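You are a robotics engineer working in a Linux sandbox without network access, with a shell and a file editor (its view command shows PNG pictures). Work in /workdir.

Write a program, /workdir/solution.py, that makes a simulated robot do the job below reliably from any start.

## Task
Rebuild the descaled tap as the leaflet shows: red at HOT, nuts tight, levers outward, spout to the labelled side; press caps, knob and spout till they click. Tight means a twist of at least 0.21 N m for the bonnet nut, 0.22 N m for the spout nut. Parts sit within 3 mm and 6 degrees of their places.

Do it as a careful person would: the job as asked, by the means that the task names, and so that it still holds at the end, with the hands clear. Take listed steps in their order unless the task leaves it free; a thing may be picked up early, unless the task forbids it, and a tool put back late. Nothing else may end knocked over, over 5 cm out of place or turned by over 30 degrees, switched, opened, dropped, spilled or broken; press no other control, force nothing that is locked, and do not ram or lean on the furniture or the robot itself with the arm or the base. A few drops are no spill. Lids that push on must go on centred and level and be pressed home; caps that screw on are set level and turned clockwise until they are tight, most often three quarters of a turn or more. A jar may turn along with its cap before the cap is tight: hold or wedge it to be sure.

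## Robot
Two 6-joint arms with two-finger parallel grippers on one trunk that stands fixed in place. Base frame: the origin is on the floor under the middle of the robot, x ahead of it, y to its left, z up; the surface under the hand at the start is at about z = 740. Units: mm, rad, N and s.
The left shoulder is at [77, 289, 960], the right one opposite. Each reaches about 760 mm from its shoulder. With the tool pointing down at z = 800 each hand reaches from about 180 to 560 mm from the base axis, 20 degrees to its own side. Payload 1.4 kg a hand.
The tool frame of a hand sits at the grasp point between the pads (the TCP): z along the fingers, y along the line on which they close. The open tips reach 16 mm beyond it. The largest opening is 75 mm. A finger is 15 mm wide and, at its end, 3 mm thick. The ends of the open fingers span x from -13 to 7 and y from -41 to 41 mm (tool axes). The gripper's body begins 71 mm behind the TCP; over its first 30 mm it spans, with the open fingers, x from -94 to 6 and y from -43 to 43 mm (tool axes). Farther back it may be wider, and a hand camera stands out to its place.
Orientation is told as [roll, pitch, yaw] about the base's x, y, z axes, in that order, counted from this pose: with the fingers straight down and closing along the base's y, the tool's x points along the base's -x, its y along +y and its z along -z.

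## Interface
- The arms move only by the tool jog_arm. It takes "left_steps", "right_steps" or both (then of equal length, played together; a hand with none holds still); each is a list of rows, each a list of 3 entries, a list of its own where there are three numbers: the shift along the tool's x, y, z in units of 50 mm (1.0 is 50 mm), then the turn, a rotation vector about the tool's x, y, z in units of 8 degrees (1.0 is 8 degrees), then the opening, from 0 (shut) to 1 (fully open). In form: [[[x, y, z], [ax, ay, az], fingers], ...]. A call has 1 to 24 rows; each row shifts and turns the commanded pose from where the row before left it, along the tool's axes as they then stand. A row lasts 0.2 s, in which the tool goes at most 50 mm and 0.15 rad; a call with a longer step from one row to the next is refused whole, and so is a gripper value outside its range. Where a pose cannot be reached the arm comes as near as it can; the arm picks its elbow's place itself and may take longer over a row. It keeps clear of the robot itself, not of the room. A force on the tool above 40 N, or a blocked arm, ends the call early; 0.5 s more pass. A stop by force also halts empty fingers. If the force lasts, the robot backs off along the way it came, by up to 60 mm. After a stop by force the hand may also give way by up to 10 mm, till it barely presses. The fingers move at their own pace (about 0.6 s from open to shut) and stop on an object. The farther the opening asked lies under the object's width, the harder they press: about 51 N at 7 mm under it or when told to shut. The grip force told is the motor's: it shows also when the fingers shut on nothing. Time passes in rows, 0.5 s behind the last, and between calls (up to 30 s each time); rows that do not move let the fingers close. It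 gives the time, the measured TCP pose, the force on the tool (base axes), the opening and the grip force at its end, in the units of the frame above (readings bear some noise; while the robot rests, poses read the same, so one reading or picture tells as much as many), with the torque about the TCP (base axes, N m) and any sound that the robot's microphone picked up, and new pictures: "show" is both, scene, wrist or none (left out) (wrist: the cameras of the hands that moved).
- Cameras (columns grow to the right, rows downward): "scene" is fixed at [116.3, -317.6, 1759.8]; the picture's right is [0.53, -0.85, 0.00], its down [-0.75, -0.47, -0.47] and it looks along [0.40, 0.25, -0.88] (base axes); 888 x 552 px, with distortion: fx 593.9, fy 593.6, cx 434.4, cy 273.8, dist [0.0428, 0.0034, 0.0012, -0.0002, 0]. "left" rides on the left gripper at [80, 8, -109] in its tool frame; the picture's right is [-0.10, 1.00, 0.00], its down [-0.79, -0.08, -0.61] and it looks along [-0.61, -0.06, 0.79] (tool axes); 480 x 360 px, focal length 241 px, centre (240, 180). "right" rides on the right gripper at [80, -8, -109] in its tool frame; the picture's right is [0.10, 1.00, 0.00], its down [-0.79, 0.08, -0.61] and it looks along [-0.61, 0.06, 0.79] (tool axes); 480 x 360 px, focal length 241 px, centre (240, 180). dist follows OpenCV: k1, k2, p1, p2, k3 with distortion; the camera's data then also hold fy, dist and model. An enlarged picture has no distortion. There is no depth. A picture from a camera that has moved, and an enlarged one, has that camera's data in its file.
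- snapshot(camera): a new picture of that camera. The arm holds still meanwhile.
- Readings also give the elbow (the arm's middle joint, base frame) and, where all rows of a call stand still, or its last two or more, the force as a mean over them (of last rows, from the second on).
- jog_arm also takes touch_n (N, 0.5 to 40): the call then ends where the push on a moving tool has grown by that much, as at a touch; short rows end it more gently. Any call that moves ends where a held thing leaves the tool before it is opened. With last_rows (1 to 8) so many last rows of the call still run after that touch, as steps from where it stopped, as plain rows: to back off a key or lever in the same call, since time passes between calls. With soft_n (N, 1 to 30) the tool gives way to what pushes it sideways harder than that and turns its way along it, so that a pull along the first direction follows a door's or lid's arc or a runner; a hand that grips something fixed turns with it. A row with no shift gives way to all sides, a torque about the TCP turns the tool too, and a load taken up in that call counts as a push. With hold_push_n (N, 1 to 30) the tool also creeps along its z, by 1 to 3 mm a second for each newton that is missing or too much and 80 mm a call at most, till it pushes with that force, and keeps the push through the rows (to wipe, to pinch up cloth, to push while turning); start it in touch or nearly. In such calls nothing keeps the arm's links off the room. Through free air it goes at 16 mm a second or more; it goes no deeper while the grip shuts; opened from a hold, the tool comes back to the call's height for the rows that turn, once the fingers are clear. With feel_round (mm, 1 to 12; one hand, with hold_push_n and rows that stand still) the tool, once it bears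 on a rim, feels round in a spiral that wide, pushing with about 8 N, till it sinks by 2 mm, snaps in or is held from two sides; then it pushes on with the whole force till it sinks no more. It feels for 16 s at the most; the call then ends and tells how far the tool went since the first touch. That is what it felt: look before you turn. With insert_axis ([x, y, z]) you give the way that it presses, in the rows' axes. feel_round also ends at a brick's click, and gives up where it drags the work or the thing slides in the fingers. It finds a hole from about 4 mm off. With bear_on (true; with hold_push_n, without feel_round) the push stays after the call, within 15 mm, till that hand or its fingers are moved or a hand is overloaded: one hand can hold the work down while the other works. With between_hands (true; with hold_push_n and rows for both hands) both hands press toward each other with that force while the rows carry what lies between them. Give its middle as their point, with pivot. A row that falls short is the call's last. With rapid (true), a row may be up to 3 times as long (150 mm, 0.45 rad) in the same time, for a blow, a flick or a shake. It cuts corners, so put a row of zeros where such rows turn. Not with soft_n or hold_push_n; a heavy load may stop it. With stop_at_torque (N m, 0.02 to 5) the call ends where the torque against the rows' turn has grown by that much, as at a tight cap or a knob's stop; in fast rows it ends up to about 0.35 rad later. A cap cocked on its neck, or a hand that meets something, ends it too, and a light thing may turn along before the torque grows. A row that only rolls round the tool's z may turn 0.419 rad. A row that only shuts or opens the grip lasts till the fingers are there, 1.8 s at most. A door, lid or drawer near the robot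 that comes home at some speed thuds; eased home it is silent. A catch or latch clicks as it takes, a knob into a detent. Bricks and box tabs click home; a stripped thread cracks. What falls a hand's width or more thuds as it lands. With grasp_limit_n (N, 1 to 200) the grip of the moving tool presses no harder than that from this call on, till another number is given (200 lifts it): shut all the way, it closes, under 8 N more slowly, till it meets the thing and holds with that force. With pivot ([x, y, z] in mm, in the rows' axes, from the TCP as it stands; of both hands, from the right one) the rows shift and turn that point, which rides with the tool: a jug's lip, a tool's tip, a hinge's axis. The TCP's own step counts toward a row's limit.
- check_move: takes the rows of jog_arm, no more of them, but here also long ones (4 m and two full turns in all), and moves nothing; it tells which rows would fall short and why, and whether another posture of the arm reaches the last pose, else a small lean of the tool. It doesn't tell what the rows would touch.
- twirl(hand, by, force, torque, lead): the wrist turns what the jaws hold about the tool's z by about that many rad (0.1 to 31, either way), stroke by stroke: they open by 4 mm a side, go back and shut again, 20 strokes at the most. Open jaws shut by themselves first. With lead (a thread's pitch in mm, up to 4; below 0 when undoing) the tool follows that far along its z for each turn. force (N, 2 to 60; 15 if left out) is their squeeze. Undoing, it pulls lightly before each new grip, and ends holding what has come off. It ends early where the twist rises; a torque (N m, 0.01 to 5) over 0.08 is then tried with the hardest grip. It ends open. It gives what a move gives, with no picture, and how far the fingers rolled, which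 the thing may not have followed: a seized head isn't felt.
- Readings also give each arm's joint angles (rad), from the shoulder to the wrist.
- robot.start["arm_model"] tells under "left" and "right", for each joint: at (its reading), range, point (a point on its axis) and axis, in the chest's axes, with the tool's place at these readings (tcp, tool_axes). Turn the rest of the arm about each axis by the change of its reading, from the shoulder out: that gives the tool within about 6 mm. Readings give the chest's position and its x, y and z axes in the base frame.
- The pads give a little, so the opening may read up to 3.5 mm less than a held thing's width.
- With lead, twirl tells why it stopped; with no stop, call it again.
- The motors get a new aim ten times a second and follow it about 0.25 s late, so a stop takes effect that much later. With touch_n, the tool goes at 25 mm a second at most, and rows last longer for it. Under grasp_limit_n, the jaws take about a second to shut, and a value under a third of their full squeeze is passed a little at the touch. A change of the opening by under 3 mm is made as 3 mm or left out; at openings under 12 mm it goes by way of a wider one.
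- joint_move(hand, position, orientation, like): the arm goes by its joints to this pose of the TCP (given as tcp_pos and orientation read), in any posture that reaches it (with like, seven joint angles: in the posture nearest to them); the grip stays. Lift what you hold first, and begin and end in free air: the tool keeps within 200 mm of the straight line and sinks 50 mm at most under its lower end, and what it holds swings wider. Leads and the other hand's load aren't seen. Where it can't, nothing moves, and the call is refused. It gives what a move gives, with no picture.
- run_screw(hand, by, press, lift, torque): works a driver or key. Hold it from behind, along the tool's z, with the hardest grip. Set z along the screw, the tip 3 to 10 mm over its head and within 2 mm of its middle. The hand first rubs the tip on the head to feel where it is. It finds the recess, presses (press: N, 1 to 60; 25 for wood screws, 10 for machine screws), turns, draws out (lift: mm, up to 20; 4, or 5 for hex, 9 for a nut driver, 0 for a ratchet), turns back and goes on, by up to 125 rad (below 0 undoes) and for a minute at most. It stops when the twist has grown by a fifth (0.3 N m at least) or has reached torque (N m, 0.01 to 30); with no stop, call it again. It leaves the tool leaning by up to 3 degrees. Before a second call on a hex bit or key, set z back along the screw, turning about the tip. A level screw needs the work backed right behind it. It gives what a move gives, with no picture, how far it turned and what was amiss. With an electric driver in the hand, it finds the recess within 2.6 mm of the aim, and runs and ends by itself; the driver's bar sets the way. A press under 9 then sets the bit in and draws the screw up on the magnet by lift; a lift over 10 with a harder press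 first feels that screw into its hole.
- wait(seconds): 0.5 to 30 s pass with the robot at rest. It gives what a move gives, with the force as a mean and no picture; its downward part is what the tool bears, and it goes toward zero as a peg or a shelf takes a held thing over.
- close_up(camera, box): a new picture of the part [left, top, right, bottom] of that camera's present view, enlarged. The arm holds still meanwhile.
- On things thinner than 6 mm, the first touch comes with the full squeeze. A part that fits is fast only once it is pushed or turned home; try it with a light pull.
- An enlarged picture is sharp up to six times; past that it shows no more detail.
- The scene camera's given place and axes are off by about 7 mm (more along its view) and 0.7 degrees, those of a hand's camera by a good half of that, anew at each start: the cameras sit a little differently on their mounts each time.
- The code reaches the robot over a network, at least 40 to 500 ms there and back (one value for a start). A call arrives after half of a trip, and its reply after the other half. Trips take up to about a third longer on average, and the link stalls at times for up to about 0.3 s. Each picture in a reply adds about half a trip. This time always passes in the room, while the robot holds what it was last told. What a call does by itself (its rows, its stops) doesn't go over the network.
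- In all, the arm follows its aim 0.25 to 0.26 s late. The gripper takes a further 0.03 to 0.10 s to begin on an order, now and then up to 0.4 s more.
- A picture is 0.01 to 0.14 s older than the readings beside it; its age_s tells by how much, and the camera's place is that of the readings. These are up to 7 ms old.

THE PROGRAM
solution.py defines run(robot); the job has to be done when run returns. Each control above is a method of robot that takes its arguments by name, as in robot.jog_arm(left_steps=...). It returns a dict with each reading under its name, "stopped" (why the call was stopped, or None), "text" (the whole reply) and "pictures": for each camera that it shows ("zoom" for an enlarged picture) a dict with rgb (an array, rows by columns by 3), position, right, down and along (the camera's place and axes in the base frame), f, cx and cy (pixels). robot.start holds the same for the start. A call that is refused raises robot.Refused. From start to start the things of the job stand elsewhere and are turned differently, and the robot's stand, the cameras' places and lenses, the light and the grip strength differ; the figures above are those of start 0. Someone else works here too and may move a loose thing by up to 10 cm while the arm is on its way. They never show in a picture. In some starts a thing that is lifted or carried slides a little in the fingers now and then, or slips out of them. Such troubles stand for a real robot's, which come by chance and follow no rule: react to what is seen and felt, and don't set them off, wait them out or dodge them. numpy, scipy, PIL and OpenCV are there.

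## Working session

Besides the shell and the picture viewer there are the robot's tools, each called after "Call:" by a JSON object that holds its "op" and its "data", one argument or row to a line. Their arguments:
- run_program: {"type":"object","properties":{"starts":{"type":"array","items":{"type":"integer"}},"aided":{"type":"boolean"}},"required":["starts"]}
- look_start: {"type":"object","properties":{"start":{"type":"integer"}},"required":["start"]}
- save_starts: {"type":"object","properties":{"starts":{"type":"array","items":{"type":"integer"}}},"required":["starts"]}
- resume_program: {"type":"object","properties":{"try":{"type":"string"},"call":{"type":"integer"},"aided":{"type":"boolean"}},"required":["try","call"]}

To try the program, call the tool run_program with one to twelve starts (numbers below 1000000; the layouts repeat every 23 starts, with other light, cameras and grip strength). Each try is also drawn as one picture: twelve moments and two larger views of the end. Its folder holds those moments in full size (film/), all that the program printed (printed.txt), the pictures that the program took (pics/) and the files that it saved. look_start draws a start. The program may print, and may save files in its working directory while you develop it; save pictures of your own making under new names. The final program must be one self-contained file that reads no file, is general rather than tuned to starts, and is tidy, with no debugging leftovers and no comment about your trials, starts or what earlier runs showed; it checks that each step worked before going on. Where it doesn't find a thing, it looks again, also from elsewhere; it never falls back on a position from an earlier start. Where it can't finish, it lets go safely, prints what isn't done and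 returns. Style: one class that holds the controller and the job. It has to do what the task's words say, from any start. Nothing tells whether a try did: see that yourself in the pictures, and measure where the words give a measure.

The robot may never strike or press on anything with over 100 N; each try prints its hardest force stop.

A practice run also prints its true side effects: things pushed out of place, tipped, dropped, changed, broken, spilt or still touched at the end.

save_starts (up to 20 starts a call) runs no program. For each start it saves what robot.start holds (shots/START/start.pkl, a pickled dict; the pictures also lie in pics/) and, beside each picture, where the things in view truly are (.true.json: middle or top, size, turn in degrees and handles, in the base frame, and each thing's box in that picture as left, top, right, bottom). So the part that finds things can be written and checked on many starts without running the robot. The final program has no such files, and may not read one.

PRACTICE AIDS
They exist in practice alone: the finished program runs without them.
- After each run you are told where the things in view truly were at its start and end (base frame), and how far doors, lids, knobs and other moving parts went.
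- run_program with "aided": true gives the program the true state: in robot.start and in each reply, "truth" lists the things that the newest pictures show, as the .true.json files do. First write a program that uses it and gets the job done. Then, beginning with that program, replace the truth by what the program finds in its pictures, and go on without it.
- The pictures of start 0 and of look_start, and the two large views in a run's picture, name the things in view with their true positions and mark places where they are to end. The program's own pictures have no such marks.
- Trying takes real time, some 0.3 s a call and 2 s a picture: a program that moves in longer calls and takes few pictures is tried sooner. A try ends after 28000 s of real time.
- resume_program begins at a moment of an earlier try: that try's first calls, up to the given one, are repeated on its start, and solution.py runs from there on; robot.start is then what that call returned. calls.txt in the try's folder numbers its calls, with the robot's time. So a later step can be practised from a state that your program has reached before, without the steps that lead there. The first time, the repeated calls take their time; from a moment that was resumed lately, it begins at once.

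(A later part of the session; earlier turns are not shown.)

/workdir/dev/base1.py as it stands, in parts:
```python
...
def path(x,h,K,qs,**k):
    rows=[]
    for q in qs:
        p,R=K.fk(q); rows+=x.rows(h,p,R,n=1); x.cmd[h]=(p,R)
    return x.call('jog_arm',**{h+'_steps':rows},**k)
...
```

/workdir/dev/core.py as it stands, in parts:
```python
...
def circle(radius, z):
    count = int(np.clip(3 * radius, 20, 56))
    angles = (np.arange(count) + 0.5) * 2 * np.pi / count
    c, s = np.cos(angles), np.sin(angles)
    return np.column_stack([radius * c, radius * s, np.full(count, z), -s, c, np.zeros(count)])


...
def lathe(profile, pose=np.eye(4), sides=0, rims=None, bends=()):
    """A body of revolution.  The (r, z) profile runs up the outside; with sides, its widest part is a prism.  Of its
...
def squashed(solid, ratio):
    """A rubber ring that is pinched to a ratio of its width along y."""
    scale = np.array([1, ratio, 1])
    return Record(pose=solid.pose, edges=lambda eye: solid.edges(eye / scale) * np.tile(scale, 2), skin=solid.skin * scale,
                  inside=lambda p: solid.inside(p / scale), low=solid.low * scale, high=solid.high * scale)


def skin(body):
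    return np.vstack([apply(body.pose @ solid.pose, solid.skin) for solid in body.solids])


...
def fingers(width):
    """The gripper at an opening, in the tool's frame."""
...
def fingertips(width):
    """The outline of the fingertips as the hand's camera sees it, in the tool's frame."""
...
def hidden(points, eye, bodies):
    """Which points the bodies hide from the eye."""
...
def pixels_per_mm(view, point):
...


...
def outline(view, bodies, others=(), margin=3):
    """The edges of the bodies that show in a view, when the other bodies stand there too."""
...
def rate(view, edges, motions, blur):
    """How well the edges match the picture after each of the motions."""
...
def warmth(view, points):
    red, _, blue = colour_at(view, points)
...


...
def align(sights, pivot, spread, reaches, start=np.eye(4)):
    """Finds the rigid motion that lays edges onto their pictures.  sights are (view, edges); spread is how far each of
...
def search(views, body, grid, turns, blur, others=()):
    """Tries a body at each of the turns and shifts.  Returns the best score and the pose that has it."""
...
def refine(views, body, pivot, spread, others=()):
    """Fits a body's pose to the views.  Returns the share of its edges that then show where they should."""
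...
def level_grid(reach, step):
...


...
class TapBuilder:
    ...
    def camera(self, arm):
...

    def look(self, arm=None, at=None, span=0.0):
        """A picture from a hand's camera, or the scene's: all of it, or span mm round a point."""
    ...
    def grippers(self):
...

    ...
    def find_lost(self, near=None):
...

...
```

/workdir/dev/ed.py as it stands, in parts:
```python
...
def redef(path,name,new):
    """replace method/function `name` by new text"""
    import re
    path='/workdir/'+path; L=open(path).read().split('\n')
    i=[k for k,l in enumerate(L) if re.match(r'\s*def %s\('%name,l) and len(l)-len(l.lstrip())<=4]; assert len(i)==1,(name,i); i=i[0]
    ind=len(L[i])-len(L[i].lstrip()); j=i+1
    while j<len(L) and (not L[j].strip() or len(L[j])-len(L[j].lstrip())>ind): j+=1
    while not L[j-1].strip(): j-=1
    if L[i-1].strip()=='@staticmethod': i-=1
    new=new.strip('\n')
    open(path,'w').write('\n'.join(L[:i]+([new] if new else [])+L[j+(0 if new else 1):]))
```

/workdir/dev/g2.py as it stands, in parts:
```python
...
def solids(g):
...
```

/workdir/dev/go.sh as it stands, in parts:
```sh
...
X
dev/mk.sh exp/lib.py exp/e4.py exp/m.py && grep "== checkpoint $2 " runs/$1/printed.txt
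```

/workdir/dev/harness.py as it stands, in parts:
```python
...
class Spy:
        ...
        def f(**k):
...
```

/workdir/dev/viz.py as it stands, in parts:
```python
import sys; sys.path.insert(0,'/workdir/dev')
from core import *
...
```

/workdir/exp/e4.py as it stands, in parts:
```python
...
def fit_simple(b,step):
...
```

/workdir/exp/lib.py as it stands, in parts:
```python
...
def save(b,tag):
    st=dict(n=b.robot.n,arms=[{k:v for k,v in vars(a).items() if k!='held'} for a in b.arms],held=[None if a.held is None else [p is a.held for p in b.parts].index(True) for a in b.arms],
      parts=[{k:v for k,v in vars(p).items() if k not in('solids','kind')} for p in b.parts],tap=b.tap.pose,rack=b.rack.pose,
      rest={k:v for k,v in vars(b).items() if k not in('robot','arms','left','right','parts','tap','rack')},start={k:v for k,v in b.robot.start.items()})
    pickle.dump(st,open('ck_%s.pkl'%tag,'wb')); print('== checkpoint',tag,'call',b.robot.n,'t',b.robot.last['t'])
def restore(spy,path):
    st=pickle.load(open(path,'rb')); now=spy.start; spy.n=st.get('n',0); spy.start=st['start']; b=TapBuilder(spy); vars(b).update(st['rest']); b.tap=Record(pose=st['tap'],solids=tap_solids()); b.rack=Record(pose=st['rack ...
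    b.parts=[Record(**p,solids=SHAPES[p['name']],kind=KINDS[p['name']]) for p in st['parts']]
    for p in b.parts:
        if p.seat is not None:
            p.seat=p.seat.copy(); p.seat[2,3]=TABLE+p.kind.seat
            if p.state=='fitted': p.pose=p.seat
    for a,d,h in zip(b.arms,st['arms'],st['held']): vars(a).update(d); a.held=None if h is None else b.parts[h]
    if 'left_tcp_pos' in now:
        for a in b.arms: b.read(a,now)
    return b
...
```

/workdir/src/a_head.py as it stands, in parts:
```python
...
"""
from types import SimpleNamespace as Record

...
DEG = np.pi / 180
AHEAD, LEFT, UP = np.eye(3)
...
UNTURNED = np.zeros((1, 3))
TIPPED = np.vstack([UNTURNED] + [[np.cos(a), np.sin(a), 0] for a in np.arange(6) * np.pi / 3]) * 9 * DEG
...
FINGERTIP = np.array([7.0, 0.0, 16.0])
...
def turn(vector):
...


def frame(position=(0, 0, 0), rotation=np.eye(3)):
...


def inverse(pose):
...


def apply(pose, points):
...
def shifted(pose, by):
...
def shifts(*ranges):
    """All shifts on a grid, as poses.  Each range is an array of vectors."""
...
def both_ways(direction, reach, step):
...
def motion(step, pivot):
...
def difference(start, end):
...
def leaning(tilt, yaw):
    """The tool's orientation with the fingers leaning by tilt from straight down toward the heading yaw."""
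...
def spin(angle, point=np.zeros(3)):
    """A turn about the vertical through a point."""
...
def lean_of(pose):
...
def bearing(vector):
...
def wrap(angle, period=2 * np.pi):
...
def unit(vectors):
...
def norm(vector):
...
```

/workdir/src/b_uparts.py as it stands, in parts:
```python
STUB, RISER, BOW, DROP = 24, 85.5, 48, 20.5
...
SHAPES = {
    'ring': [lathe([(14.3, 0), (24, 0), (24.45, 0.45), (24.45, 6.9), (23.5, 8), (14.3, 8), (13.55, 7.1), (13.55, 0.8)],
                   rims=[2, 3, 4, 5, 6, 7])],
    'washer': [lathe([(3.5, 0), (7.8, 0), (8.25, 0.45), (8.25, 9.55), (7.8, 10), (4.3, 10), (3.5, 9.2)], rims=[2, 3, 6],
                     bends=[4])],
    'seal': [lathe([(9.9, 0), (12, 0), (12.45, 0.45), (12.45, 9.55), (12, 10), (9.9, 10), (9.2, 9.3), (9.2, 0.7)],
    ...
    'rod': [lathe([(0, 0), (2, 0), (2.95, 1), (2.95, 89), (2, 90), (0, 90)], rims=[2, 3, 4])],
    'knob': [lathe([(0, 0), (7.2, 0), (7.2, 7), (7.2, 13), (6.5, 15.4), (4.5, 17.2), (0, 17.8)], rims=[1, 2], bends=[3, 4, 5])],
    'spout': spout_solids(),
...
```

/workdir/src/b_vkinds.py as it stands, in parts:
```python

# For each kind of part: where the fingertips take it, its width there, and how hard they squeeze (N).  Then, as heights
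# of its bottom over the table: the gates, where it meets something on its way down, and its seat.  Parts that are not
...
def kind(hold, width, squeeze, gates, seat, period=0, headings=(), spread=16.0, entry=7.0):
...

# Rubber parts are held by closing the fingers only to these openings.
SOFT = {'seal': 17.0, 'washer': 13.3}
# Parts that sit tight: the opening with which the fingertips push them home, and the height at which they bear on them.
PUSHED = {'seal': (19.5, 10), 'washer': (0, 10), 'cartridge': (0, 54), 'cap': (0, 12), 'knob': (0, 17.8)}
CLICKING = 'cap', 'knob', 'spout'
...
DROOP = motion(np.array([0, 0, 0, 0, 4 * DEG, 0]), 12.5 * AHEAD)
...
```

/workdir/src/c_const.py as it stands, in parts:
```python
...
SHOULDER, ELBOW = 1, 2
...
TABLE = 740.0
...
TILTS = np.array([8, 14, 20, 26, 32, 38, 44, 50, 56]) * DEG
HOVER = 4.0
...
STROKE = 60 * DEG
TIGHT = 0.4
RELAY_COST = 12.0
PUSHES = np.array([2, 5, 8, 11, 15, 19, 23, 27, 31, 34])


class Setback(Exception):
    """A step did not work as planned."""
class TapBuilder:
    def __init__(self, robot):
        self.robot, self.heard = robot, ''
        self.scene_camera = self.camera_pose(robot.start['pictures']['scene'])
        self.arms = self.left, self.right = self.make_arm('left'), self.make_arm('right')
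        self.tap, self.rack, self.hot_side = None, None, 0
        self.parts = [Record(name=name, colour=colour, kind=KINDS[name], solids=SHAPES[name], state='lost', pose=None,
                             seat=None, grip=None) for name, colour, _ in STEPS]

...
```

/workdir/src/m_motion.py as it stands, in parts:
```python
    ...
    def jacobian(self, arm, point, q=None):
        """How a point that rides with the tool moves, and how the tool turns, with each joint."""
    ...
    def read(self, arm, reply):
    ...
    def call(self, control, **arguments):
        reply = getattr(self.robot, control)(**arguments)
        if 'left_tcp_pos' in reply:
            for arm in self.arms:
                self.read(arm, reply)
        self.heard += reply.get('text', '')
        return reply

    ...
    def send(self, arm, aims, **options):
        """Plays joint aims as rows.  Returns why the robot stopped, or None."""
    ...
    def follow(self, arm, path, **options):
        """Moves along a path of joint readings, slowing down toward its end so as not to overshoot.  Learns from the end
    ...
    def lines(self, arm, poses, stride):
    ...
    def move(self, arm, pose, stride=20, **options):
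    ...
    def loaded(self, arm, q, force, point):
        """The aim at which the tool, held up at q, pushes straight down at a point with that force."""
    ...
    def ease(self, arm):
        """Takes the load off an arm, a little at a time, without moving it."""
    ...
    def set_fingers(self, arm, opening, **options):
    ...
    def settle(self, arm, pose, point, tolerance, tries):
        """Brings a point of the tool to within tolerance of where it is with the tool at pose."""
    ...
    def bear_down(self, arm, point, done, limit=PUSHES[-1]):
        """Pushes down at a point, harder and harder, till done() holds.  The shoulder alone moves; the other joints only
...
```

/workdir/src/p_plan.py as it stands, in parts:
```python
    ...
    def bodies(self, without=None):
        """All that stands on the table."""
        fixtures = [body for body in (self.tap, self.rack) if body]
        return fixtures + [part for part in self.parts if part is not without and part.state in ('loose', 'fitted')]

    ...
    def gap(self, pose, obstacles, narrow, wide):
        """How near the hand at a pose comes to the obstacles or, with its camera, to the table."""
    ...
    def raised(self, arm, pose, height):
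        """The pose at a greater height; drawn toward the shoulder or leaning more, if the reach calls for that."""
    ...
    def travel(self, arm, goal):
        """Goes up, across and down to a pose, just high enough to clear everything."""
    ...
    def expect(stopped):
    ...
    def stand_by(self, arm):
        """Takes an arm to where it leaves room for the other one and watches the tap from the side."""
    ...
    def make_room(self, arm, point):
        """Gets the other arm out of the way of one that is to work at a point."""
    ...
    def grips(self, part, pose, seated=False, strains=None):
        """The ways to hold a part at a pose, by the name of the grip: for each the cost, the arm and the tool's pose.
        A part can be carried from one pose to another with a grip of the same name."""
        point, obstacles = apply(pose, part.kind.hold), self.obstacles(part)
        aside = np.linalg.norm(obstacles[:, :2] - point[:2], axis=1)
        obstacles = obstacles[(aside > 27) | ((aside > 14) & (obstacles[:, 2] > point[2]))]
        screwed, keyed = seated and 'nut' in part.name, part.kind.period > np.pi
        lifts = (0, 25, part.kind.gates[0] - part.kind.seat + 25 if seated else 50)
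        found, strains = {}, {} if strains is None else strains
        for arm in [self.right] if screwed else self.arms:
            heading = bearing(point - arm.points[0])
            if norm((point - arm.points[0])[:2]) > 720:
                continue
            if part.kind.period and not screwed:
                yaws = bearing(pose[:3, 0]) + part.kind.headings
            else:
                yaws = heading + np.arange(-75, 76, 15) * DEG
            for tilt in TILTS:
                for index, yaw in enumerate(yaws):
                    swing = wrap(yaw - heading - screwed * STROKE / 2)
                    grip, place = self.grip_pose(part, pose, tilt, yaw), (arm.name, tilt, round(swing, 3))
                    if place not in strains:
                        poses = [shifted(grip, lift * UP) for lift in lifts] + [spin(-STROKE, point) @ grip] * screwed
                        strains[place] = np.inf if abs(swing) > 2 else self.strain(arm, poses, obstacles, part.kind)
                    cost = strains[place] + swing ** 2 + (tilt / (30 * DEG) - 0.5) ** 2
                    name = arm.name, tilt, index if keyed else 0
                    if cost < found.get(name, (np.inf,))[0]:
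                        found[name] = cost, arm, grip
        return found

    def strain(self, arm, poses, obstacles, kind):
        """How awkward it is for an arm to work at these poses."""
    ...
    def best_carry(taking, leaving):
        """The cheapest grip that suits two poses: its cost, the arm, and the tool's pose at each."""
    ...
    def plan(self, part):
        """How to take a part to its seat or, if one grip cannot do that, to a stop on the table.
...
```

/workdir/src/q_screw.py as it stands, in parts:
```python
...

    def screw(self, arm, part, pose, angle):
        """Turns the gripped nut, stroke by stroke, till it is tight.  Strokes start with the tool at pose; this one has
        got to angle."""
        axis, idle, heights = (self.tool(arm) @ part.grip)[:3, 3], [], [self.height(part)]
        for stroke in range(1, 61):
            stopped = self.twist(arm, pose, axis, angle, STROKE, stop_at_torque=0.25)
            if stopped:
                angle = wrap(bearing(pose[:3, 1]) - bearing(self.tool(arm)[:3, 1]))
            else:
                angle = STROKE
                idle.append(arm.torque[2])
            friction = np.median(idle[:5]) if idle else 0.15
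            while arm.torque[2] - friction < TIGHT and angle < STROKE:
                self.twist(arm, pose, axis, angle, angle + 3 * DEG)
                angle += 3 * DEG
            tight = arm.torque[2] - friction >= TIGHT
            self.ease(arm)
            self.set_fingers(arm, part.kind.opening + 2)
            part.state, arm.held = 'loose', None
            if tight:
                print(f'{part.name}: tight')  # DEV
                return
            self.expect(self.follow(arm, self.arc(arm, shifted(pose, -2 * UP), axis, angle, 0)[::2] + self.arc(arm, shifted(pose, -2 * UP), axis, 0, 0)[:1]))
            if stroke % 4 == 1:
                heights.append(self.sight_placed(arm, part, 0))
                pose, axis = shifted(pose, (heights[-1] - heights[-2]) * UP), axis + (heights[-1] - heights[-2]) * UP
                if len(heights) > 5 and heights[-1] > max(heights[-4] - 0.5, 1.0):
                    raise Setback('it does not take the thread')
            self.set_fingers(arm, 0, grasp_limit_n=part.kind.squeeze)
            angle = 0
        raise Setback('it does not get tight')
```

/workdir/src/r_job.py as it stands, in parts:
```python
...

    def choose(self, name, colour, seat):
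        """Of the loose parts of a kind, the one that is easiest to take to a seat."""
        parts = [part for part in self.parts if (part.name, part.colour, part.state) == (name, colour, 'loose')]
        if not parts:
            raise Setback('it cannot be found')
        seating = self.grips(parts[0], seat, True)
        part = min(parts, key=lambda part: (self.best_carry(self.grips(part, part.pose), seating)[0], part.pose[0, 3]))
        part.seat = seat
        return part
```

View /workdir/m1.png

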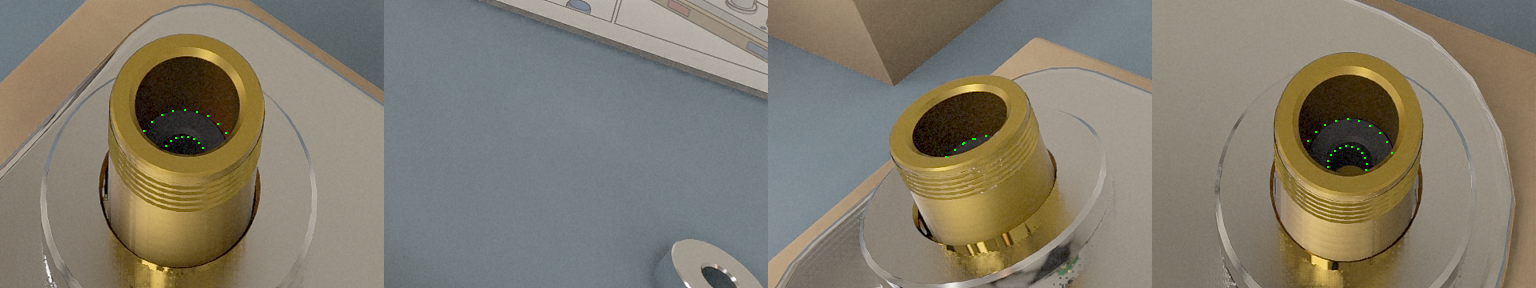

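```bash
cd /workdir && cp -r src /tmp/src_before_driver && cat > /tmp/e.py <<'X'
import sys; sys.path.insert(0,'/workdir/dev'); from ed import *
sub('src/b_uparts.py',"[lathe([(0, 0), (7.2, 0), (7.2, 7), (7.2, 13), (6.5, 15.4), (4.5, 17.2), (0, 17.8)], rims=[1, 2], bends=[3, 4, 5])]","[lathe([(0, 0), (8, 0), (8, 7.75), (8, 13.6), (6.95, 15.6), (5.25, 17.3), (0, 18)], rims=[1, 2], bends=[3, 4, 5])]")
s=open('src/b_vkinds.py').read(); i=s.index('# For each kind'); j=s.index('# Rubber parts')
s=s[:i]+'''def kind(hold, width, squeeze, gates, seat, sights, period=0, headings=(), entry=7.0):
    """How a kind of part is handled.  hold: how high up the fingertips take it; width and squeeze (N): the grip there.
    gates: the heights over the table at which its bottom meets something on its way down; entry: how far it is taken
    past each; seat: the height at which it ends.  sights: the (x, z, span) of what is looked at meanwhile.  Parts that
    are not round have a period, and the headings from which the hand can take them."""
    return Record(hold=hold * UP, width=width, squeeze=squeeze, gates=gates, entry=entry, seat=seat, sights=sights,
                  period=period * DEG, keyed=period == 360, headings=np.array(headings) * DEG, opening=width + 16.0)


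KINDS = {
    'ring': kind(1.2, 48.9, 40, (80,), 50, [(0, -6, 98)]),
    'seal': kind(2, 24.9, 20, (80,), 66, [(0, -2, 70)], entry=1),
    'washer': kind(3.5, 16.5, 20, (80,), 56, [(0, -2, 70)], entry=1),
    'cartridge': kind(21, 15, 40, (80,), 66, [(0, 17, 85)]),
    'bonnet nut': kind(2, 32, 40, (120, 90), 74, [(0, -3, 70)], 60, range(30, 360, 60)),
    'spout nut': kind(10, 35.8, 40, (80,), 58, [(0, 12, 76)]),
    'bell': kind(8, 46.9, 40, (120, 88, 61), 58, [(0, 10, 94)]),
    'lever': kind(2, 25, 40, (120,), 100, [(20, 0, 90)], 360, [*range(-30, 31, 15), *range(135, 226, 15)]),
    'cap': kind(3.5, 17.9, 30, (120,), 113.5, [(0, -4, 70)]),
    'rod': kind(70, 5.9, 30, (68,), 50, [(0, 10, 70), (0, 62, 90)]),
    'knob': kind(4, 16, 45, (140,), 133, [(0, -22, 115)]),
    'spout': kind(STUB + 22, 18.8, 200, (98,), 98 - STUB, [(0, 14, 90), (BOW, 95, 230)], 360, range(90, 271, 10), 10),
}

'''+s[j:]
s=s.replace("'knob': (0, 17.8)}","'knob': (0, 18)}")
open('src/b_vkinds.py','w').write(s)
sub('src/c_const.py',"seat=None, grip=None)","seat=None, grip=None, on_post=False, tight=False)")
sub('src/c_const.py',"self.robot, self.heard = robot, ''","self.robot, self.clicked = robot, False")
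sub('src/m_motion.py',"        self.heard += reply.get('text', '')\n","        self.clicked |= bool(re.search('heard:.*(snap|click)', reply.get('text', '')))\n")
sub('src/a_head.py',"from types import","import re\nfrom types import")
sub('src/p_plan.py',"part.state in ('loose', 'fitted')","part.state not in ('lost', 'held')")
sub('src/p_plan.py',"screwed, keyed = seated and 'nut' in part.name, part.kind.period > np.pi","screwed = seated and 'nut' in part.name\n        bow = skin(Record(pose=pose, solids=part.solids[1:])) if part.name == 'spout' else np.zeros((1, 3))")
sub('src/p_plan.py',"index if keyed else 0","index if part.kind.keyed else 0")
sub('src/p_plan.py',"strains[place] = np.inf if abs(swing) > 2 else","unfit = abs(swing) > 2 or self.gap(grip, bow, part.kind.width, part.kind.opening) < 6\n                        strains[place] = np.inf if unfit else")
X
python3 /tmp/e.py && cat > src/q_handle.py <<'X'

    # ------------------------------------------------------------------------------------------------------- measuring

    @staticmethod
    def extent(body):
        """The middle of a body, in its own frame, and the span that shows all of it."""
        points = skin(Record(pose=np.eye(4), solids=body.solids))
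        return (points.min(0) + points.max(0)) / 2, norm(np.ptp(points, axis=0)) + 22

    @staticmethod
    def height(part):
        return part.pose[2, 3] - part.seat[2, 3]

    def match(self, views, part, grid, turns, spread, others):
        """Finds a part in the views among the shifts and turns, and fits it.  Returns the matched share."""
        middle = self.extent(part)[0]
        blur = max(1.5, 0.4 * pixels_per_mm(views[0], apply(part.pose, middle)))
        part.pose = search(views, part, grid, turns, blur, others)[1]
        share = refine(views, part, middle, spread, others)
        self.note('match', views, [part], others, share)  # DEV
        return share

    def sight_loose(self, arm, part, reach):
        """Measures a standing part with a hand's camera.  Returns whether it is within reach mm of where it was."""
        middle, span = (part.kind.hold, 70) if part.name == 'rod' else self.extent(part)
        before, others = part.pose, self.grippers() + self.bodies(part)
        view = self.look(arm, apply(before, middle), span + 2 * reach)
        turns = both_ways(UP, min(part.kind.period / 2, reach * DEG), 4 * DEG)
        lean = 0.02 if part.name in ('rod', 'spout') or part.on_post else 0.001
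        spread = [5, 5, 0.2 * reach, lean, lean, 0.1 if part.kind.period else 1e-4]
        if self.match([view], part, level_grid(reach, 0.8), turns, spread, others) > 0.55:
            return True
        part.pose = before
        return False

    def register(self, view, at):
        """Corrects the pose of an enlarged view by what is fast on the tap so far."""
        fixed = [self.tap] + [part for part in self.parts if part.state == 'fitted' and part.name not in ('rod', 'knob')]
        others = self.grippers() + [part for part in self.parts if part.state != 'lost' and all(part is not f for f in fixed)]
        edges = outline(view, fixed, others)
        if len(edges) >= 30:
            motions = shifts(both_ways(view.pose[:3, 0], 6, 0.4), both_ways(view.pose[:3, 1], 6, 0.4))
            moved = motions[rate(view, edges, motions, max(1.5, 0.3 * pixels_per_mm(view, at))).argmax()]
            moved, _, share = align([(view, edges)], at, [3, 3, 3, 0.004, 0.004, 0.004], (4, 3, 2, 1.5), moved)
            view.pose = inverse(moved) @ view.pose
            self.note('register', [view], fixed, others, share)  # DEV

    def look_from_both(self, arm, part):
        """Views of a part at the tap from both hands, and what may hide it in them.  Notes where the tools truly are."""
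        views = []
        for eye in arm, self.other(arm):
            given = self.camera(eye)
            for index, (x, z, span) in enumerate(part.kind.sights):
                at = apply(part.pose, [x, 0, z])
                views.append(self.look(eye, at, span))
                if index == 0:
                    self.register(views[-1], at)
                    given = views[-1].pose
                views[-1].pose = given
            eye.seen = given @ inverse(eye.mount)
        return views, [Record(pose=eye.seen, solids=fingers(eye.width)) for eye in self.arms] + self.bodies(part)

    def sight_held(self, arm, reach):
        """Measures, from both hands, where the held part is over the tap.  Returns how high it is over its seat."""
        part, tool = arm.held, self.tool(arm)
        self.check_grip(arm)
        part.pose = tool @ part.grip
        views, others = self.look_from_both(arm, part)
        spread, fits = [2, 2, 2, 0.02, 0.02, 0.05 if part.kind.period else 1e-4], []
        yaws = both_ways(UP, 2 * reach * DEG * part.kind.keyed, 3 * DEG)
        for reach, turns in (reach, yaws), (12, both_ways(tool[:3, 1], 24 * DEG, 6 * DEG)):
            part.pose = arm.seen @ part.grip
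            grid = shifts(*(both_ways(axis, limit, max(0.5, limit / 16)) for axis, limit in zip(tool[:3, :3].T, (reach, 2, reach))))
            fits.append((self.match(views, part, grid, turns, spread, others) - 0.05 * len(fits), part.pose))
            if fits[0][0] > 0.72:
                break
        share, pose = max(fits, key=lambda fit: fit[0])
        print('    held', 'cam', difference(tool, arm.seen)[:3], 'grip change', difference(arm.seen @ part.grip, pose) * [1, 1, 1, 57, 57, 57], np.array([f[0] for f in fits]))  # DEV
        if share >= 0.45:
            part.grip = inverse(arm.seen) @ pose
        part.pose = arm.seen @ part.grip
        if share < 0.45:
            raise Setback('it cannot be seen in the hand')
        return self.height(part)

    def sight_placed(self, arm, part, reach):
        """Measures, from both hands, a part that is on its post.  Returns whether it was seen there."""
        views, others = self.look_from_both(arm, part)
        spread, fits = [1, 1, 2, 0.06, 0.06, 0.05 if part.kind.period else 1e-4], [(0.62, part.pose)]
        heights = np.unique(np.maximum(self.height(part) + both_ways(1, reach, 5), 0))
        guesses = [part.pose] + [shifted(part.seat, height * UP) for height in heights]
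        if part.name == 'lever':
            guesses = [part.seat @ DROOP, part.seat, part.pose]
        for part.pose in guesses:
            turns = TIPPED * (1 if len(fits) == 1 else 1.5)
            grid = shifts(both_ways(UP, 3, 0.5))
            if part.kind.period:
                turns = both_ways(UP, 30 * DEG, 2 * DEG if part.kind.keyed else 5 * DEG)
            elif part.name == 'rod':
                turns = np.vstack([0.2 * TIPPED, 0.4 * TIPPED[1:]])
            elif part.name == 'knob':
                turns, grid = UNTURNED, shifts(*(both_ways(axis, 6, 0.6) for axis in np.eye(3)))
            fits.append((self.match(views, part, grid, turns, spread, others), part.pose))
            if fits[-1][0] > 0.85:
                break
        share, part.pose = max(fits, key=lambda fit: fit[0])
        print('    placed', difference(part.seat, part.pose) * [1, 1, 1, 57, 57, 57], np.array([f[0] for f in fits[1:]]))  # DEV
        return share > fits[0][0]

    def sight_washer(self, arm, part):
        """Looks down into a post.  Returns whether grey rubber shows at its bottom, with bare brass above."""
        at = self.over_seat(part, 75)[:3, 3]
        yaw = bearing(at - arm.points[0])
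        self.travel(arm, self.raised(arm, frame(at - 10 * unit((at - arm.points[0]) * [1, 1, 0]) + 125 * UP, leaning(20 * DEG, yaw)), 0))
        view = self.look(arm, at, 60)
        self.register(view, at)

        def warmth_of(*circles):
            points = apply(part.seat, np.vstack([circle(r, z)[:, :3] for r, z in circles]))
            return warmth(view, points[~hidden(points, view.pose[:3, 3], [self.tap])])

        rim, wall, bottom = warmth_of((11.3, 24.1)), warmth_of((8.6, 15), (8.6, 18)), warmth_of((5.5, 10), (6.5, 10))
        print('    washer', rim, wall, bottom, view.pose[:3, 3] - at)  # DEV
        self.note('bore', [view], [Record(pose=part.seat, solids=part.solids)], [self.tap], bottom)  # DEV
        return bottom < 0.35 * rim < wall

    def tip_height(self, arm):
        """How high the fingertips are over the table, as the hand's camera sees it."""
        at = apply(self.tool(arm), FINGERTIP)
        view = self.look(arm, at - 10 * UP, 100)
        self.register(view, at)
        return apply(view.pose @ inverse(arm.mount), FINGERTIP)[2]

    # -------------------------------------------------------------------------------------------------------- handling

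    def other(self, arm):
        return self.left if arm is self.right else self.right

    @staticmethod
    def way_out(part, tool):
        """The way in which open fingers leave a part: upward, but not through the spout's bow."""
        return -tool[:3, 2] if part.name == 'spout' else UP

    @staticmethod
    def is_gripping(arm, part):
        return -6 < arm.width - SOFT.get(part.name, part.kind.width) < 3.5

    def check_grip(self, arm):
        if not self.is_gripping(arm, arm.held):
            raise Setback('it has slipped')

    def grasp(self, arm, part, grip):
        """Shuts the fingers on a part with the tool at grip, following the part to where it is seen."""
        relative, out = inverse(part.pose) @ grip, self.way_out(part, grip)
        self.make_room(arm, grip[:3, 3])
        arm.in_step, arm.opening = False, part.kind.opening
        self.travel(arm, shifted(grip, 40 * out))
        for distance, reach in (40, 16), (14, 5), (3, 3):
            if distance < 40:
                self.expect(self.move(arm, shifted(part.pose @ relative, distance * out), 6))
            if not self.sight_loose(arm, part, reach):
                part.state = 'lost'
                raise Setback('it is not where it was')
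            print('    take', distance, part.pose[:3, 3], difference(part.pose @ relative, self.tool(arm)) * [1, 1, 1, 57, 57, 57])  # DEV
        self.settle(arm, part.pose @ relative, FINGERTIP, (1.0, 1.0, 0.7), 10)
        print('    settled', difference(part.pose @ relative, self.tool(arm)) * [1, 1, 1, 57, 57, 57])  # DEV
        self.set_fingers(arm, SOFT.get(part.name, 0), grasp_limit_n=part.kind.squeeze)
        print('    width', arm.width, arm.grip)  # DEV
        if not self.is_gripping(arm, part):
            raise Setback('the fingers missed it')
        if part.name in SOFT:
            part.solids = [squashed(SHAPES[part.name][0], (arm.width + 0.6) / part.kind.width)]
            part.pose = frame(part.pose[:3, 3], turn((bearing(self.tool(arm)[:3, 1]) - np.pi / 2) * UP))
        part.grip = inverse(self.tool(arm)) @ part.pose
        part.grip[1, 3] -= apply(part.grip, part.kind.hold)[1]
        part.state, arm.held = 'held', part

    def lift(self, arm, height=40):
        self.expect(self.move(arm, shifted(self.tool(arm), height * UP), 6))

    def carrying(self, arm, pose, grip):
        """The tool's pose that brings the held part to a pose; a round part is turned to suit the planned grip."""
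        tool = pose @ inverse(arm.held.grip)
        return tool if arm.held.kind.keyed else spin(bearing(grip[:3, 1]) - bearing(tool[:3, 1]), pose[:3, 3]) @ tool

    def let_go(self, arm, pose):
        """Leaves the held part at a pose.  Rubber is let spring back between the fingers."""
        part = arm.held
        if part.name in SOFT:
            for opening in np.arange(arm.opening + 3.1, part.kind.width + 4, 3.1):
                self.set_fingers(arm, opening)
        else:
            self.ease(arm)
        self.set_fingers(arm, part.kind.opening)
        part.pose, part.solids, part.state, arm.held = pose, SHAPES[part.name], 'loose', None
        self.expect(self.move(arm, shifted(self.tool(arm), 35 * self.way_out(part, self.tool(arm))), 7))

    def put_down(self, arm, stop, grip):
        """Sets the held part on the table."""
        tool = self.carrying(arm, stop, grip)
        self.make_room(arm, stop[:3, 3])
        self.travel(arm, shifted(tool, 25 * UP))
        self.expect(self.move(arm, shifted(tool, 4 * UP), 6))
        aim = self.loaded(arm, self.lines(arm, [shifted(tool, -UP)], 10)[-1], 0.5, stop[:3, 3])
        self.expect(self.send(arm, [(arm.aim + aim) / 2, aim, aim, aim]))
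        pose = self.tool(arm) @ arm.held.grip
        self.let_go(arm, frame([*pose[:2, 3], TABLE], turn(bearing(pose[:3, 0]) * UP)))

    # --------------------------------------------------------------------------------------------------------- fitting

    @staticmethod
    def over_seat(part, height):
        """A part's pose over its seat, with its bottom at a height over the table."""
        return shifted(part.seat, (height - part.kind.seat) * UP)

    def line_up(self, arm, gate):
        """Brings the held part to just over a gate, so that a dip of the shoulder takes it straight in."""
        part = arm.held
        for attempt in range(12):
            dip = self.jacobian(arm, part.pose[:3, 3])[:3, SHOULDER]
            height = part.pose[2, 3] - TABLE - gate
            near = 1 < height < HOVER + 3
            goal = shifted(self.over_seat(part, gate), ((height if near else HOVER) + 1) * dip / dip[2] - UP)
            step = difference(part.pose, self.carrying(arm, goal, self.tool(arm)) @ part.grip)
            print('    line_up', gate, 'h %.1f' % height, step * [1, 1, 1, 57, 57, 57])  # DEV
            askew = norm(step[3:]) > (2 + 0.2 * attempt) * DEG
            if near and not askew and norm(step[:2]) < 0.6 + 0.07 * attempt:
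                return
            point = (self.tool(arm) @ part.grip)[:3, 3]
            if askew or norm(step[:2]) > 4 or step[2] < -5:
                tool = motion(step, point) @ self.tool(arm)
                self.expect(self.follow(arm, self.lines(arm, [shifted(tool, max(8, -step[2]) * UP), shifted(tool, UP)], 4)))
            else:
                tool = shifted(self.tool(arm), 0.85 * step[:3])
            self.settle(arm, tool, part.grip[:3, 3], (0.4, 0.4, 2.0), 5)
            self.sight_held(arm, 3)
        raise Setback('it does not line up')

    def aim_at_rod(self, arm, knob):
        """The rod has play in its guide, so the knob goes to where the rod is seen."""
        rod = next(part for part in self.parts if part.name == 'rod')
        if not self.sight_placed(arm, rod, 0):
            raise Setback('the rod cannot be seen')
        knob.seat = frame([*apply(rod.pose, 90 * UP)[:2], knob.seat[2, 3]])

    def insert(self, arm, grip):
        """Takes the held part through its gates."""
        part, self.clicked = arm.held, False
        self.stand_by(self.other(arm))
        self.travel(arm, self.carrying(arm, self.over_seat(part, part.kind.gates[0] + 14), grip))
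        self.sight_held(arm, 8)
        for gate in part.kind.gates:
            depth = min(part.kind.entry, gate - part.kind.seat)
            for attempt in range(5):
                if part.name == 'knob':
                    self.aim_at_rod(arm, part)
                self.line_up(arm, gate)
                self.dip(arm, part.pose[2, 3] - TABLE - gate + depth)
                if part.name in SOFT:
                    break
                self.sight_held(arm, 7)
                print('    gate', gate, 'at %.1f' % (part.pose[2, 3] - TABLE - gate), difference(part.seat, part.pose) * [1, 1, 0, 57, 57, 0])  # DEV
                if part.pose[2, 3] - TABLE < gate - 2 or self.clicked:
                    break
                self.lift(arm, 12)
                self.sight_held(arm, 5)
            else:
                raise Setback('it does not go on')
            part.on_post = True

    def lower(self, arm, height):
        """Lets the held part slide down its post till it is at a height over its seat."""
        part = arm.held
        self.expect(self.move(arm, shifted(self.tool(arm), part.seat[:3, 3] + height * UP - part.pose[:3, 3]), 4))

    def is_home(self, part, tolerance):
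        return (self.clicked or part.name not in CLICKING) and self.height(part) < tolerance

    def bring_home(self, arm):
        """Presses the held part, which is on its post, into its seat."""
        part = arm.held

        def home():
            self.sight_held(arm, 7)
            return self.clicked or self.is_home(part, 0.8)

        if self.height(part) > 9 and part.name not in PUSHED:
            self.lower(arm, 5 if part.name in CLICKING else 1)
        self.bear_down(arm, part.pose[:3, 3], home, PUSHES[-2] if part.name in (*PUSHED, *CLICKING) else 11)

    def true_up(self, arm):
        """Turns a held lever or spout to its heading, or brings the knob over the rod's guide."""
        part = arm.held
        self.ease(arm)
        for attempt in range(5):
            self.sight_held(arm, 3)
            error = difference(part.pose, part.seat) * ([0, 0, 0, 0, 0, 1] if part.kind.keyed else [1, 1, 0, 0, 0, 0])
            print('    true_up', error * [1, 1, 1, 57, 57, 57])  # DEV
            if norm(error[:2]) < 0.9 and abs(error[5]) < 1.5 * DEG:
                return
            tool = motion(error, (self.tool(arm) @ part.grip)[:3, 3]) @ self.tool(arm)
            if part.kind.keyed:
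                self.expect(self.move(arm, tool, 3))
            else:
                self.settle(arm, tool, part.grip[:3, 3], (0.4, 0.4, 2.0), 4)

    def push_home(self, arm, part, limit):
        """Presses a part that stands on its post down with the fingertips."""
        arm.opening, top = PUSHED[part.name]
        point = apply(part.pose, top * UP)
        turned = (leaning(tilt, bearing(point - arm.points[0])) for tilt in TILTS)
        poses = [frame(point + 8 * UP, rotation) @ frame(-FINGERTIP) for rotation in turned]
        strains = [self.strain(arm, [pose, shifted(pose, -25 * UP)], np.zeros((1, 3)), part.kind) for pose in poses]
        over = poses[np.argmin(np.maximum(strains, 1))]
        self.expect(self.follow(arm, self.lines(arm, [shifted(over, 15 * UP), over], 5)))
        for attempt in range(6):
            if not self.sight_placed(arm, part, 0):
                return
            ahead, dip = self.height(part) / 4, self.jacobian(arm, point)[:3, SHOULDER]
            step = apply(part.pose, top * UP) - apply(arm.seen, FINGERTIP) - ahead * UP
            aside = step - step[2] * dip / dip[2]
            print('    aim', aside, step[2])  # DEV
            if norm(aside) < 0.7 + 0.15 * attempt:
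                break
            self.settle(arm, shifted(self.tool(arm), 0.8 * aside), FINGERTIP, (0.4, 0.4, 2.0), 5)
        self.dip(arm, -step[2] - ahead - 1)

        def home():
            part.pose = shifted(part.seat, min(self.height(part), self.tip_height(arm) - part.seat[2, 3] - top) * UP)
            print('      tip at %.1f' % self.height(part))  # DEV
            return self.clicked or self.is_home(part, 0.3)

        self.bear_down(arm, point, home, limit)
        self.ease(arm)
        self.lift(arm, 25)

    def see_home(self, arm, part):
        """Checks that a part which was let go of is in its seat, and presses it home if it is not."""
        for attempt in range(6):
            if part.name == 'washer' and self.sight_washer(arm, part):
                return
            if not self.sight_placed(arm, part, 15):
                part.state = 'lost'
                raise Setback('it is not on its post')
            if self.is_home(part, 1.8) and lean_of(part.pose) < (8 if part.name == 'lever' else 5) * DEG:
                return
            if part.name not in PUSHED:
                break
            self.push_home(arm, part, 5 + 3 * attempt if lean_of(part.pose) > 8 * DEG else PUSHES[-1])
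        raise Setback('it does not go home')
X
cat > /tmp/e.py <<'X'
import sys; sys.path.insert(0,'/workdir/dev'); from ed import *
sub('src/q_screw.py',"""    def screw(self, arm, part, pose, angle):
        \"\"\"Turns the gripped nut, stroke by stroke, till it is tight.  Strokes start with the tool at pose; this one has
        got to angle.\"\"\"
        axis, idle, heights = (self.tool(arm) @ part.grip)[:3, 3], [], [self.height(part)]
""","""    def screw(self, arm, grip):
        \"\"\"Turns the held nut, stroke by stroke, till it is tight.  Strokes start at the heading of the planned grip.\"\"\"
        part = arm.held
        axis, idle, heights = (self.tool(arm) @ part.grip)[:3, 3], [], [self.height(part)]
        angle = min(wrap(bearing(grip[:3, 1]) - bearing(self.tool(arm)[:3, 1])), STROKE - 5 * DEG)
        pose = spin(angle, axis) @ self.tool(arm)
""")
sub('src/q_screw.py',"""            tight = arm.torque[2] - friction >= TIGHT
""","""            part.tight = arm.torque[2] - friction >= TIGHT and self.is_gripping(arm, part)
""")
sub('src/q_screw.py',"""            if tight:
                print(f'{part.name}: tight')  # DEV
                return
""","""            if part.tight:
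                return self.lift(arm)
""")
sub('src/q_screw.py',"""            if stroke % 4 == 1:
                heights.append(self.sight_placed(arm, part, 0))
""","""            if stroke % 4 == 1 and self.sight_placed(arm, part, 0):
                heights.append(self.height(part))
""")
s=open('src/r_job.py').read()
s=s[:s.index('    def choose')]+'''    def choose(self, name, colour, seat):
        """Of the loose parts of a kind, the one that is easiest to take to a seat."""
        parts = [part for part in self.parts if (part.name, part.colour, part.state) == (name, colour, 'loose')]
        if not parts:
            raise Setback('it cannot be found')
        seating = self.grips(parts[0], seat, True)
        part = min(parts, key=lambda part: (self.best_carry(self.grips(part, part.pose), seating)[0], part.pose[0, 3]))
        part.seat = seat
        return part

    def best_grip(self, part, pose):
        """The arm and the tool's pose that are best for working on a part on its post."""
        grips = self.grips(part, pose, True)
        if not grips:
            raise Setback('no grip reaches it')
        return min(grips.values(), key=lambda grip: grip[0])[1:]

    def fetch(self, part):
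        """Picks a part up, by way of a stop on the table if need be.  Returns the arm and the grip at the seat."""
        for _ in range(3):
            arm, taking, leaving, stop = self.plan(part)
            print('##', part.name, arm.name, 'relay' if stop is not None else '', 'tilt', round(np.arccos(-taking[2, 2]) / DEG), 'yaw', round(bearing(taking[:3, 2]) / DEG), round(bearing(leaving[:3, 2]) / DEG), 'call', self.robot.n)  # DEV
            self.grasp(arm, part, taking)
            part.on_post = False
            self.lift(arm)
            if stop is None:
                return arm, leaving
            self.put_down(arm, stop, leaving)
        raise Setback('no grip reaches it')

    def regrasp(self, part):
        """Takes hold of a part again that stands on its post.  Returns the arm and the grip."""
        arm, grip = self.best_grip(part, part.pose)
        slack = wrap(bearing(grip[:3, 1]) - bearing(part.pose[:3, 0]), STROKE) if part.name == 'bonnet nut' else 0
        self.grasp(arm, part, spin(-(slack % STROKE), part.pose[:3, 3]) @ grip)
        self.stand_by(self.other(arm))
        return arm, grip

    def is_true(self, part):
        """Whether a lever or the spout points the right way, and the knob stands over the guide."""
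        error = difference(part.pose, part.seat)
        return abs(error[5]) < 3 * DEG if part.kind.keyed else part.name != 'knob' or norm(error[:2]) < 2.2

    def mount(self, part, arm, grip):
        """Takes a part on from wherever it is to its seat."""
        seat = part.seat
        if part.state == 'loose':
            fast = part.on_post and (self.clicked or self.height(part) < (3.5 if 'nut' in part.name else 1.8))
            arm, grip = self.regrasp(part) if fast else self.fetch(part)
        self.carry = arm, grip
        if not part.on_post:
            try:
                self.insert(arm, grip)
            finally:
                part.seat = seat
        if 'nut' in part.name:
            if self.height(part) > 12:
                self.lower(arm, 7)
            if self.sight_held(arm, 7) > 3.5:
                self.dip(arm, self.height(part) - 3)
                self.sight_held(arm, 7)
            self.screw(arm, grip)
        else:
            if part.name not in SOFT and not self.clicked:
                self.bring_home(arm)
            if part.kind.keyed or part.name == 'knob':
                self.true_up(arm)
            self.let_go(arm, part.pose)
        self.see_home(arm, part)
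        if not self.is_true(part):
            raise Setback('it is askew')

    def recover(self, part):
        """After a setback: gets the hands clear, and finds out where the part is."""
        for arm in self.arms:
            arm.in_step = False
            if arm.held and not self.is_gripping(arm, arm.held):
                part.pose, part.solids, part.state, arm.held = self.tool(arm) @ part.grip, SHAPES[part.name], 'lost', None
            if arm.held and part.on_post:
                self.let_go(arm, self.tool(arm) @ part.grip)
            elif arm.post is None:
                if not arm.held:
                    self.set_fingers(arm, max(arm.width, part.kind.opening))
                self.follow(arm, self.lines(arm, [self.raised(arm, self.tool(arm), self.tool(arm)[2, 3] + 30)], 6))
        if part.state == 'lost':
            part.on_post = False
            self.find_lost(part.pose[:3, 3])

    def fit(self, name, colour, post):
        """Does one step of the leaflet."""
        part, self.carry, self.clicked = None, (None, None), False
        for _ in range(ATTEMPTS):
            if not part or not (part.state == 'held' or part.on_post):
                part = self.choose(name, colour, self.seat(name, post))
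            try:
                self.mount(part, *self.carry)
            except Setback as setback:
                print(f'{name}: {setback}')
                self.recover(part)
                continue
            part.state = 'fitted'
            for fitted in self.parts:
                if fitted.state == 'fitted' and fitted.name != 'rod' and (fitted is part) != (fitted.name == 'lever'):
                    if fitted is part or name == 'cap' and norm((fitted.seat - part.seat)[:2, 3]) < 5:
                        fitted.pose = fitted.seat
            return
        raise Setback('it keeps failing')
'''
open('src/r_job.py','w').write(s)
sub('src/c_const.py',"RELAY_COST = 12.0\n","RELAY_COST = 12.0\nATTEMPTS = 7\n")
sub('exp/lib.py',"""    b.parts=[Record(**p,solids""","""    b.parts=[Record(**{'on_post':p['state']=='fitted','tight':False,**p},solids""")
sub('exp/lib.py',"if p.state=='fitted': p.pose=p.seat","if p.state=='fitted' and p.name not in ('lever','rod'): p.pose=p.seat")
sub('exp/lib.py',"'parts','tap','rack')},","'parts','tap','rack','carry')},")
open('exp/e4.py','w').write('''def fit_simple(b,step): b.fit(*step)
def slim(v): return Record(**{k:x for k,x in vars(v).items() if k not in('image','maps')})
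''')
X
python3 /tmp/e.py && dev/go.sh 037_start4 17 18 20
```

```text
== checkpoint 17 call 1647 t 2987.4
```

Call:
{"op": "resume_program", "data": {
  "try": "037_start4",
  "call": 1647
}}

```text
start 4: the program ran to its end; ended at 3206 s after 134 calls; force stops 0; side effects: none; picture: runs/038_start4/film.png
truly, at the start (base frame, mm): trim ring middle [406.0, -224.0, 744.0], turned -99.0 degrees; trim ring middle [378.0, -322.0, 744.0], turned -89.0 degrees; trim ring middle [421.0, -468.0, 744.0], turned -68.0 degrees; seat washer middle [407.0, 106.0, 745.0], turned -110.0 degrees; red cartridge middle [585.0, 220.0, 791.0], turned -90.0 degrees; valve bell middle [456.0, -318.0, 761.0], turned -94.0 degrees; tap lever middle [654.0, -234.0, 746.0], turned -107.0 degrees; seat washer middle [395.0, 159.0, 745.0], turned -57.0 degrees; blue cartridge middle [585.0, 275.0, 791.0], turned -90.0 degrees; valve bell middle [466.0, -394.0, 761.0], turned -99.0 degrees; tap lever middle [647.0, -447.0, 746.0], turned -127.0 degrees; spout seal middle [421.0, 46.0, 745.0], turned -59.0 degrees; lift rod middle [585.0, 165.0, 785.0], turned -90.0 degrees; bonnet nut middle [490.0, 169.0, 747.0], turned -106.0 degrees; red index cap middle [553.0, -404.0, 746.0], turned -92.0 degrees; bonnet nut middle [437.0, 271.0, 747.0], turned -120.0 degrees
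truly, at the end (base frame, mm): trim ring middle [519.0, -101.0, 794.0], turned -101.0 degrees; trim ring middle [519.0, -24.0, 794.0], turned -54.0 degrees; trim ring middle [520.0, -176.0, 794.0], turned -29.0 degrees; valve bell middle [519.0, -24.0, 819.0], turned -58.0 degrees; tap lever middle [521.0, -202.0, 846.0], turned -88.0 degrees; valve bell middle [519.0, -176.0, 819.0], turned -70.0 degrees; tap lever middle [520.0, 2.0, 846.0], turned 90.0 degrees; lift rod middle [553.0, -101.0, 835.0], turned -89.0 degrees; red index cap middle [520.0, -24.0, 860.0], turned -49.0 degrees; blue index cap middle [520.0, -176.0, 860.0], turned -48.0 degrees; spout nut middle [520.0, -100.0, 818.0], turned -36.0 degrees; swan neck spout middle [535.0, 110.0, 832.0], turned -90.0 degrees; rod knob middle [553.0, -101.0, 882.0], turned -68.0 degrees
0.43 -0.   -0.46 -0.84  0.23]
      dip lead 27 left 2.4 [-2.5 -0.9  1.3]
      dip lead 31 left 1.9 [-2.  -1.4  0.9]
    held cam [-0.17 -0.95 -0.93] grip change [-0.79 -0.45  0.42 -0.23  0.39 -0.  ] [0.87]
    gate 140 at -4.7 [-0.11  0.25  0.    0.39  2.09  0.  ]
    bear 2 [-3.9 -1.4  1.6]
    held cam [-0.07 -1.82  0.26] grip change [ 0.41  0.23 -0.39 -0.41  0.63 -0.  ] [0.94]
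    bear 5 [-4.3 -1.5  6.8]
    held cam [ 0.72 -1.88  1.26] grip change [-0.56  0.38  0.15  0.28  0.91  0.  ] [0.89]
    bear 8 [-2.7 -1.   8.7]
    held cam [ 0.85 -1.72  2.25] grip change [ 0.07  0.1  -0.12  0.7   0.34  0.  ] [0.92]
    bear 11 [-1.4 -0.5 11.3]
    held cam [ 2.14 -1.53  3.52] grip change [ 0.04  0.15 -0.05  0.43  0.31  0.  ] [0.92]
    bear 15 [-2.7 -1.3 16.1]
    held cam [ 3.5  -1.79  5.21] grip change [-0.69 -0.26  0.28  0.05  0.5   0.  ] [0.92]
   [1722] jog_arm  ['heard: snap']
    bear 19 [-2.1 -2.4 22.2]
    held cam [ 3.29 -3.07  3.78] grip change [ 4.49  1.84 -2.52 -0.22  0.05  0.  ] [0.71 0.64]
    held cam [-0.16 -1.85 -1.71] grip change [-3.16 -1.42  1.84  0.39  0.15  0.  ] [0.81]
    true_up [-5.65 -3.5   0.   -0.   -0.   -0.  ]
    held cam [-0.01 -1.25 -2.6 ] grip change [-1.51 -0.58  0.67 -0.06  0.79  0.  ] [0.87]
    true_up [-3.8  -3.24 -0.   -0.   -0.   -0.  ]
    held cam [ 0.27 -1.07 -2.41] grip change [ 0.18 -0.53 -0.1  -0.19  0.04 -0.  ] [0.82]
    true_up [-3.46 -4.03 -0.   -0.   -0.   -0.  ]
    held cam [-0.7   1.63 -2.36] grip change [ 0.6   0.2  -0.3   0.62 -0.92  0.  ] [0.88]
    true_up [-0.15 -4.95 -0.    0.   -0.   -0.  ]
    held cam [-1.53  1.98 -2.68] grip change [ 0.03  0.08 -0.05  0.5  -1.06  0.  ] [0.88]
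    true_up [ 1.02 -5.87 -0.    0.   -0.   -0.  ]
    placed [-0.15 -0.22 -0.03  0.51 -0.92 36.54] [0.96]
== checkpoint 18 call 1760 t 3157.3
spout: no grip reaches it
spout: no grip reaches it
spout: no grip reaches it
spout: no grip reaches it
spout: no grip reaches it
spout: no grip reaches it
spout: no grip reaches it
Traceback (most recent call last):
  File "solution.py", line 1789, in run
    try: main(spy)
         ~~~~^^^^^
  File "solution.py", line 1825, in main
    fit_simple(b,STEPS[i]); save(b,str(i))
    ~~~~~~~~~~^^^^^^^^^^^^
  File "solution.py", line 1820, in fit_simple
    def fit_simple(b,step): b.fit(*step)
                            ~~~~~^^^^^^^
  File "solution.py", line 1771, in fit
    raise Setback('it keeps failing')
<run_path>.Setback: it keeps failing
calls 1781 sim t 3205.6 real 175 cpu 30
```

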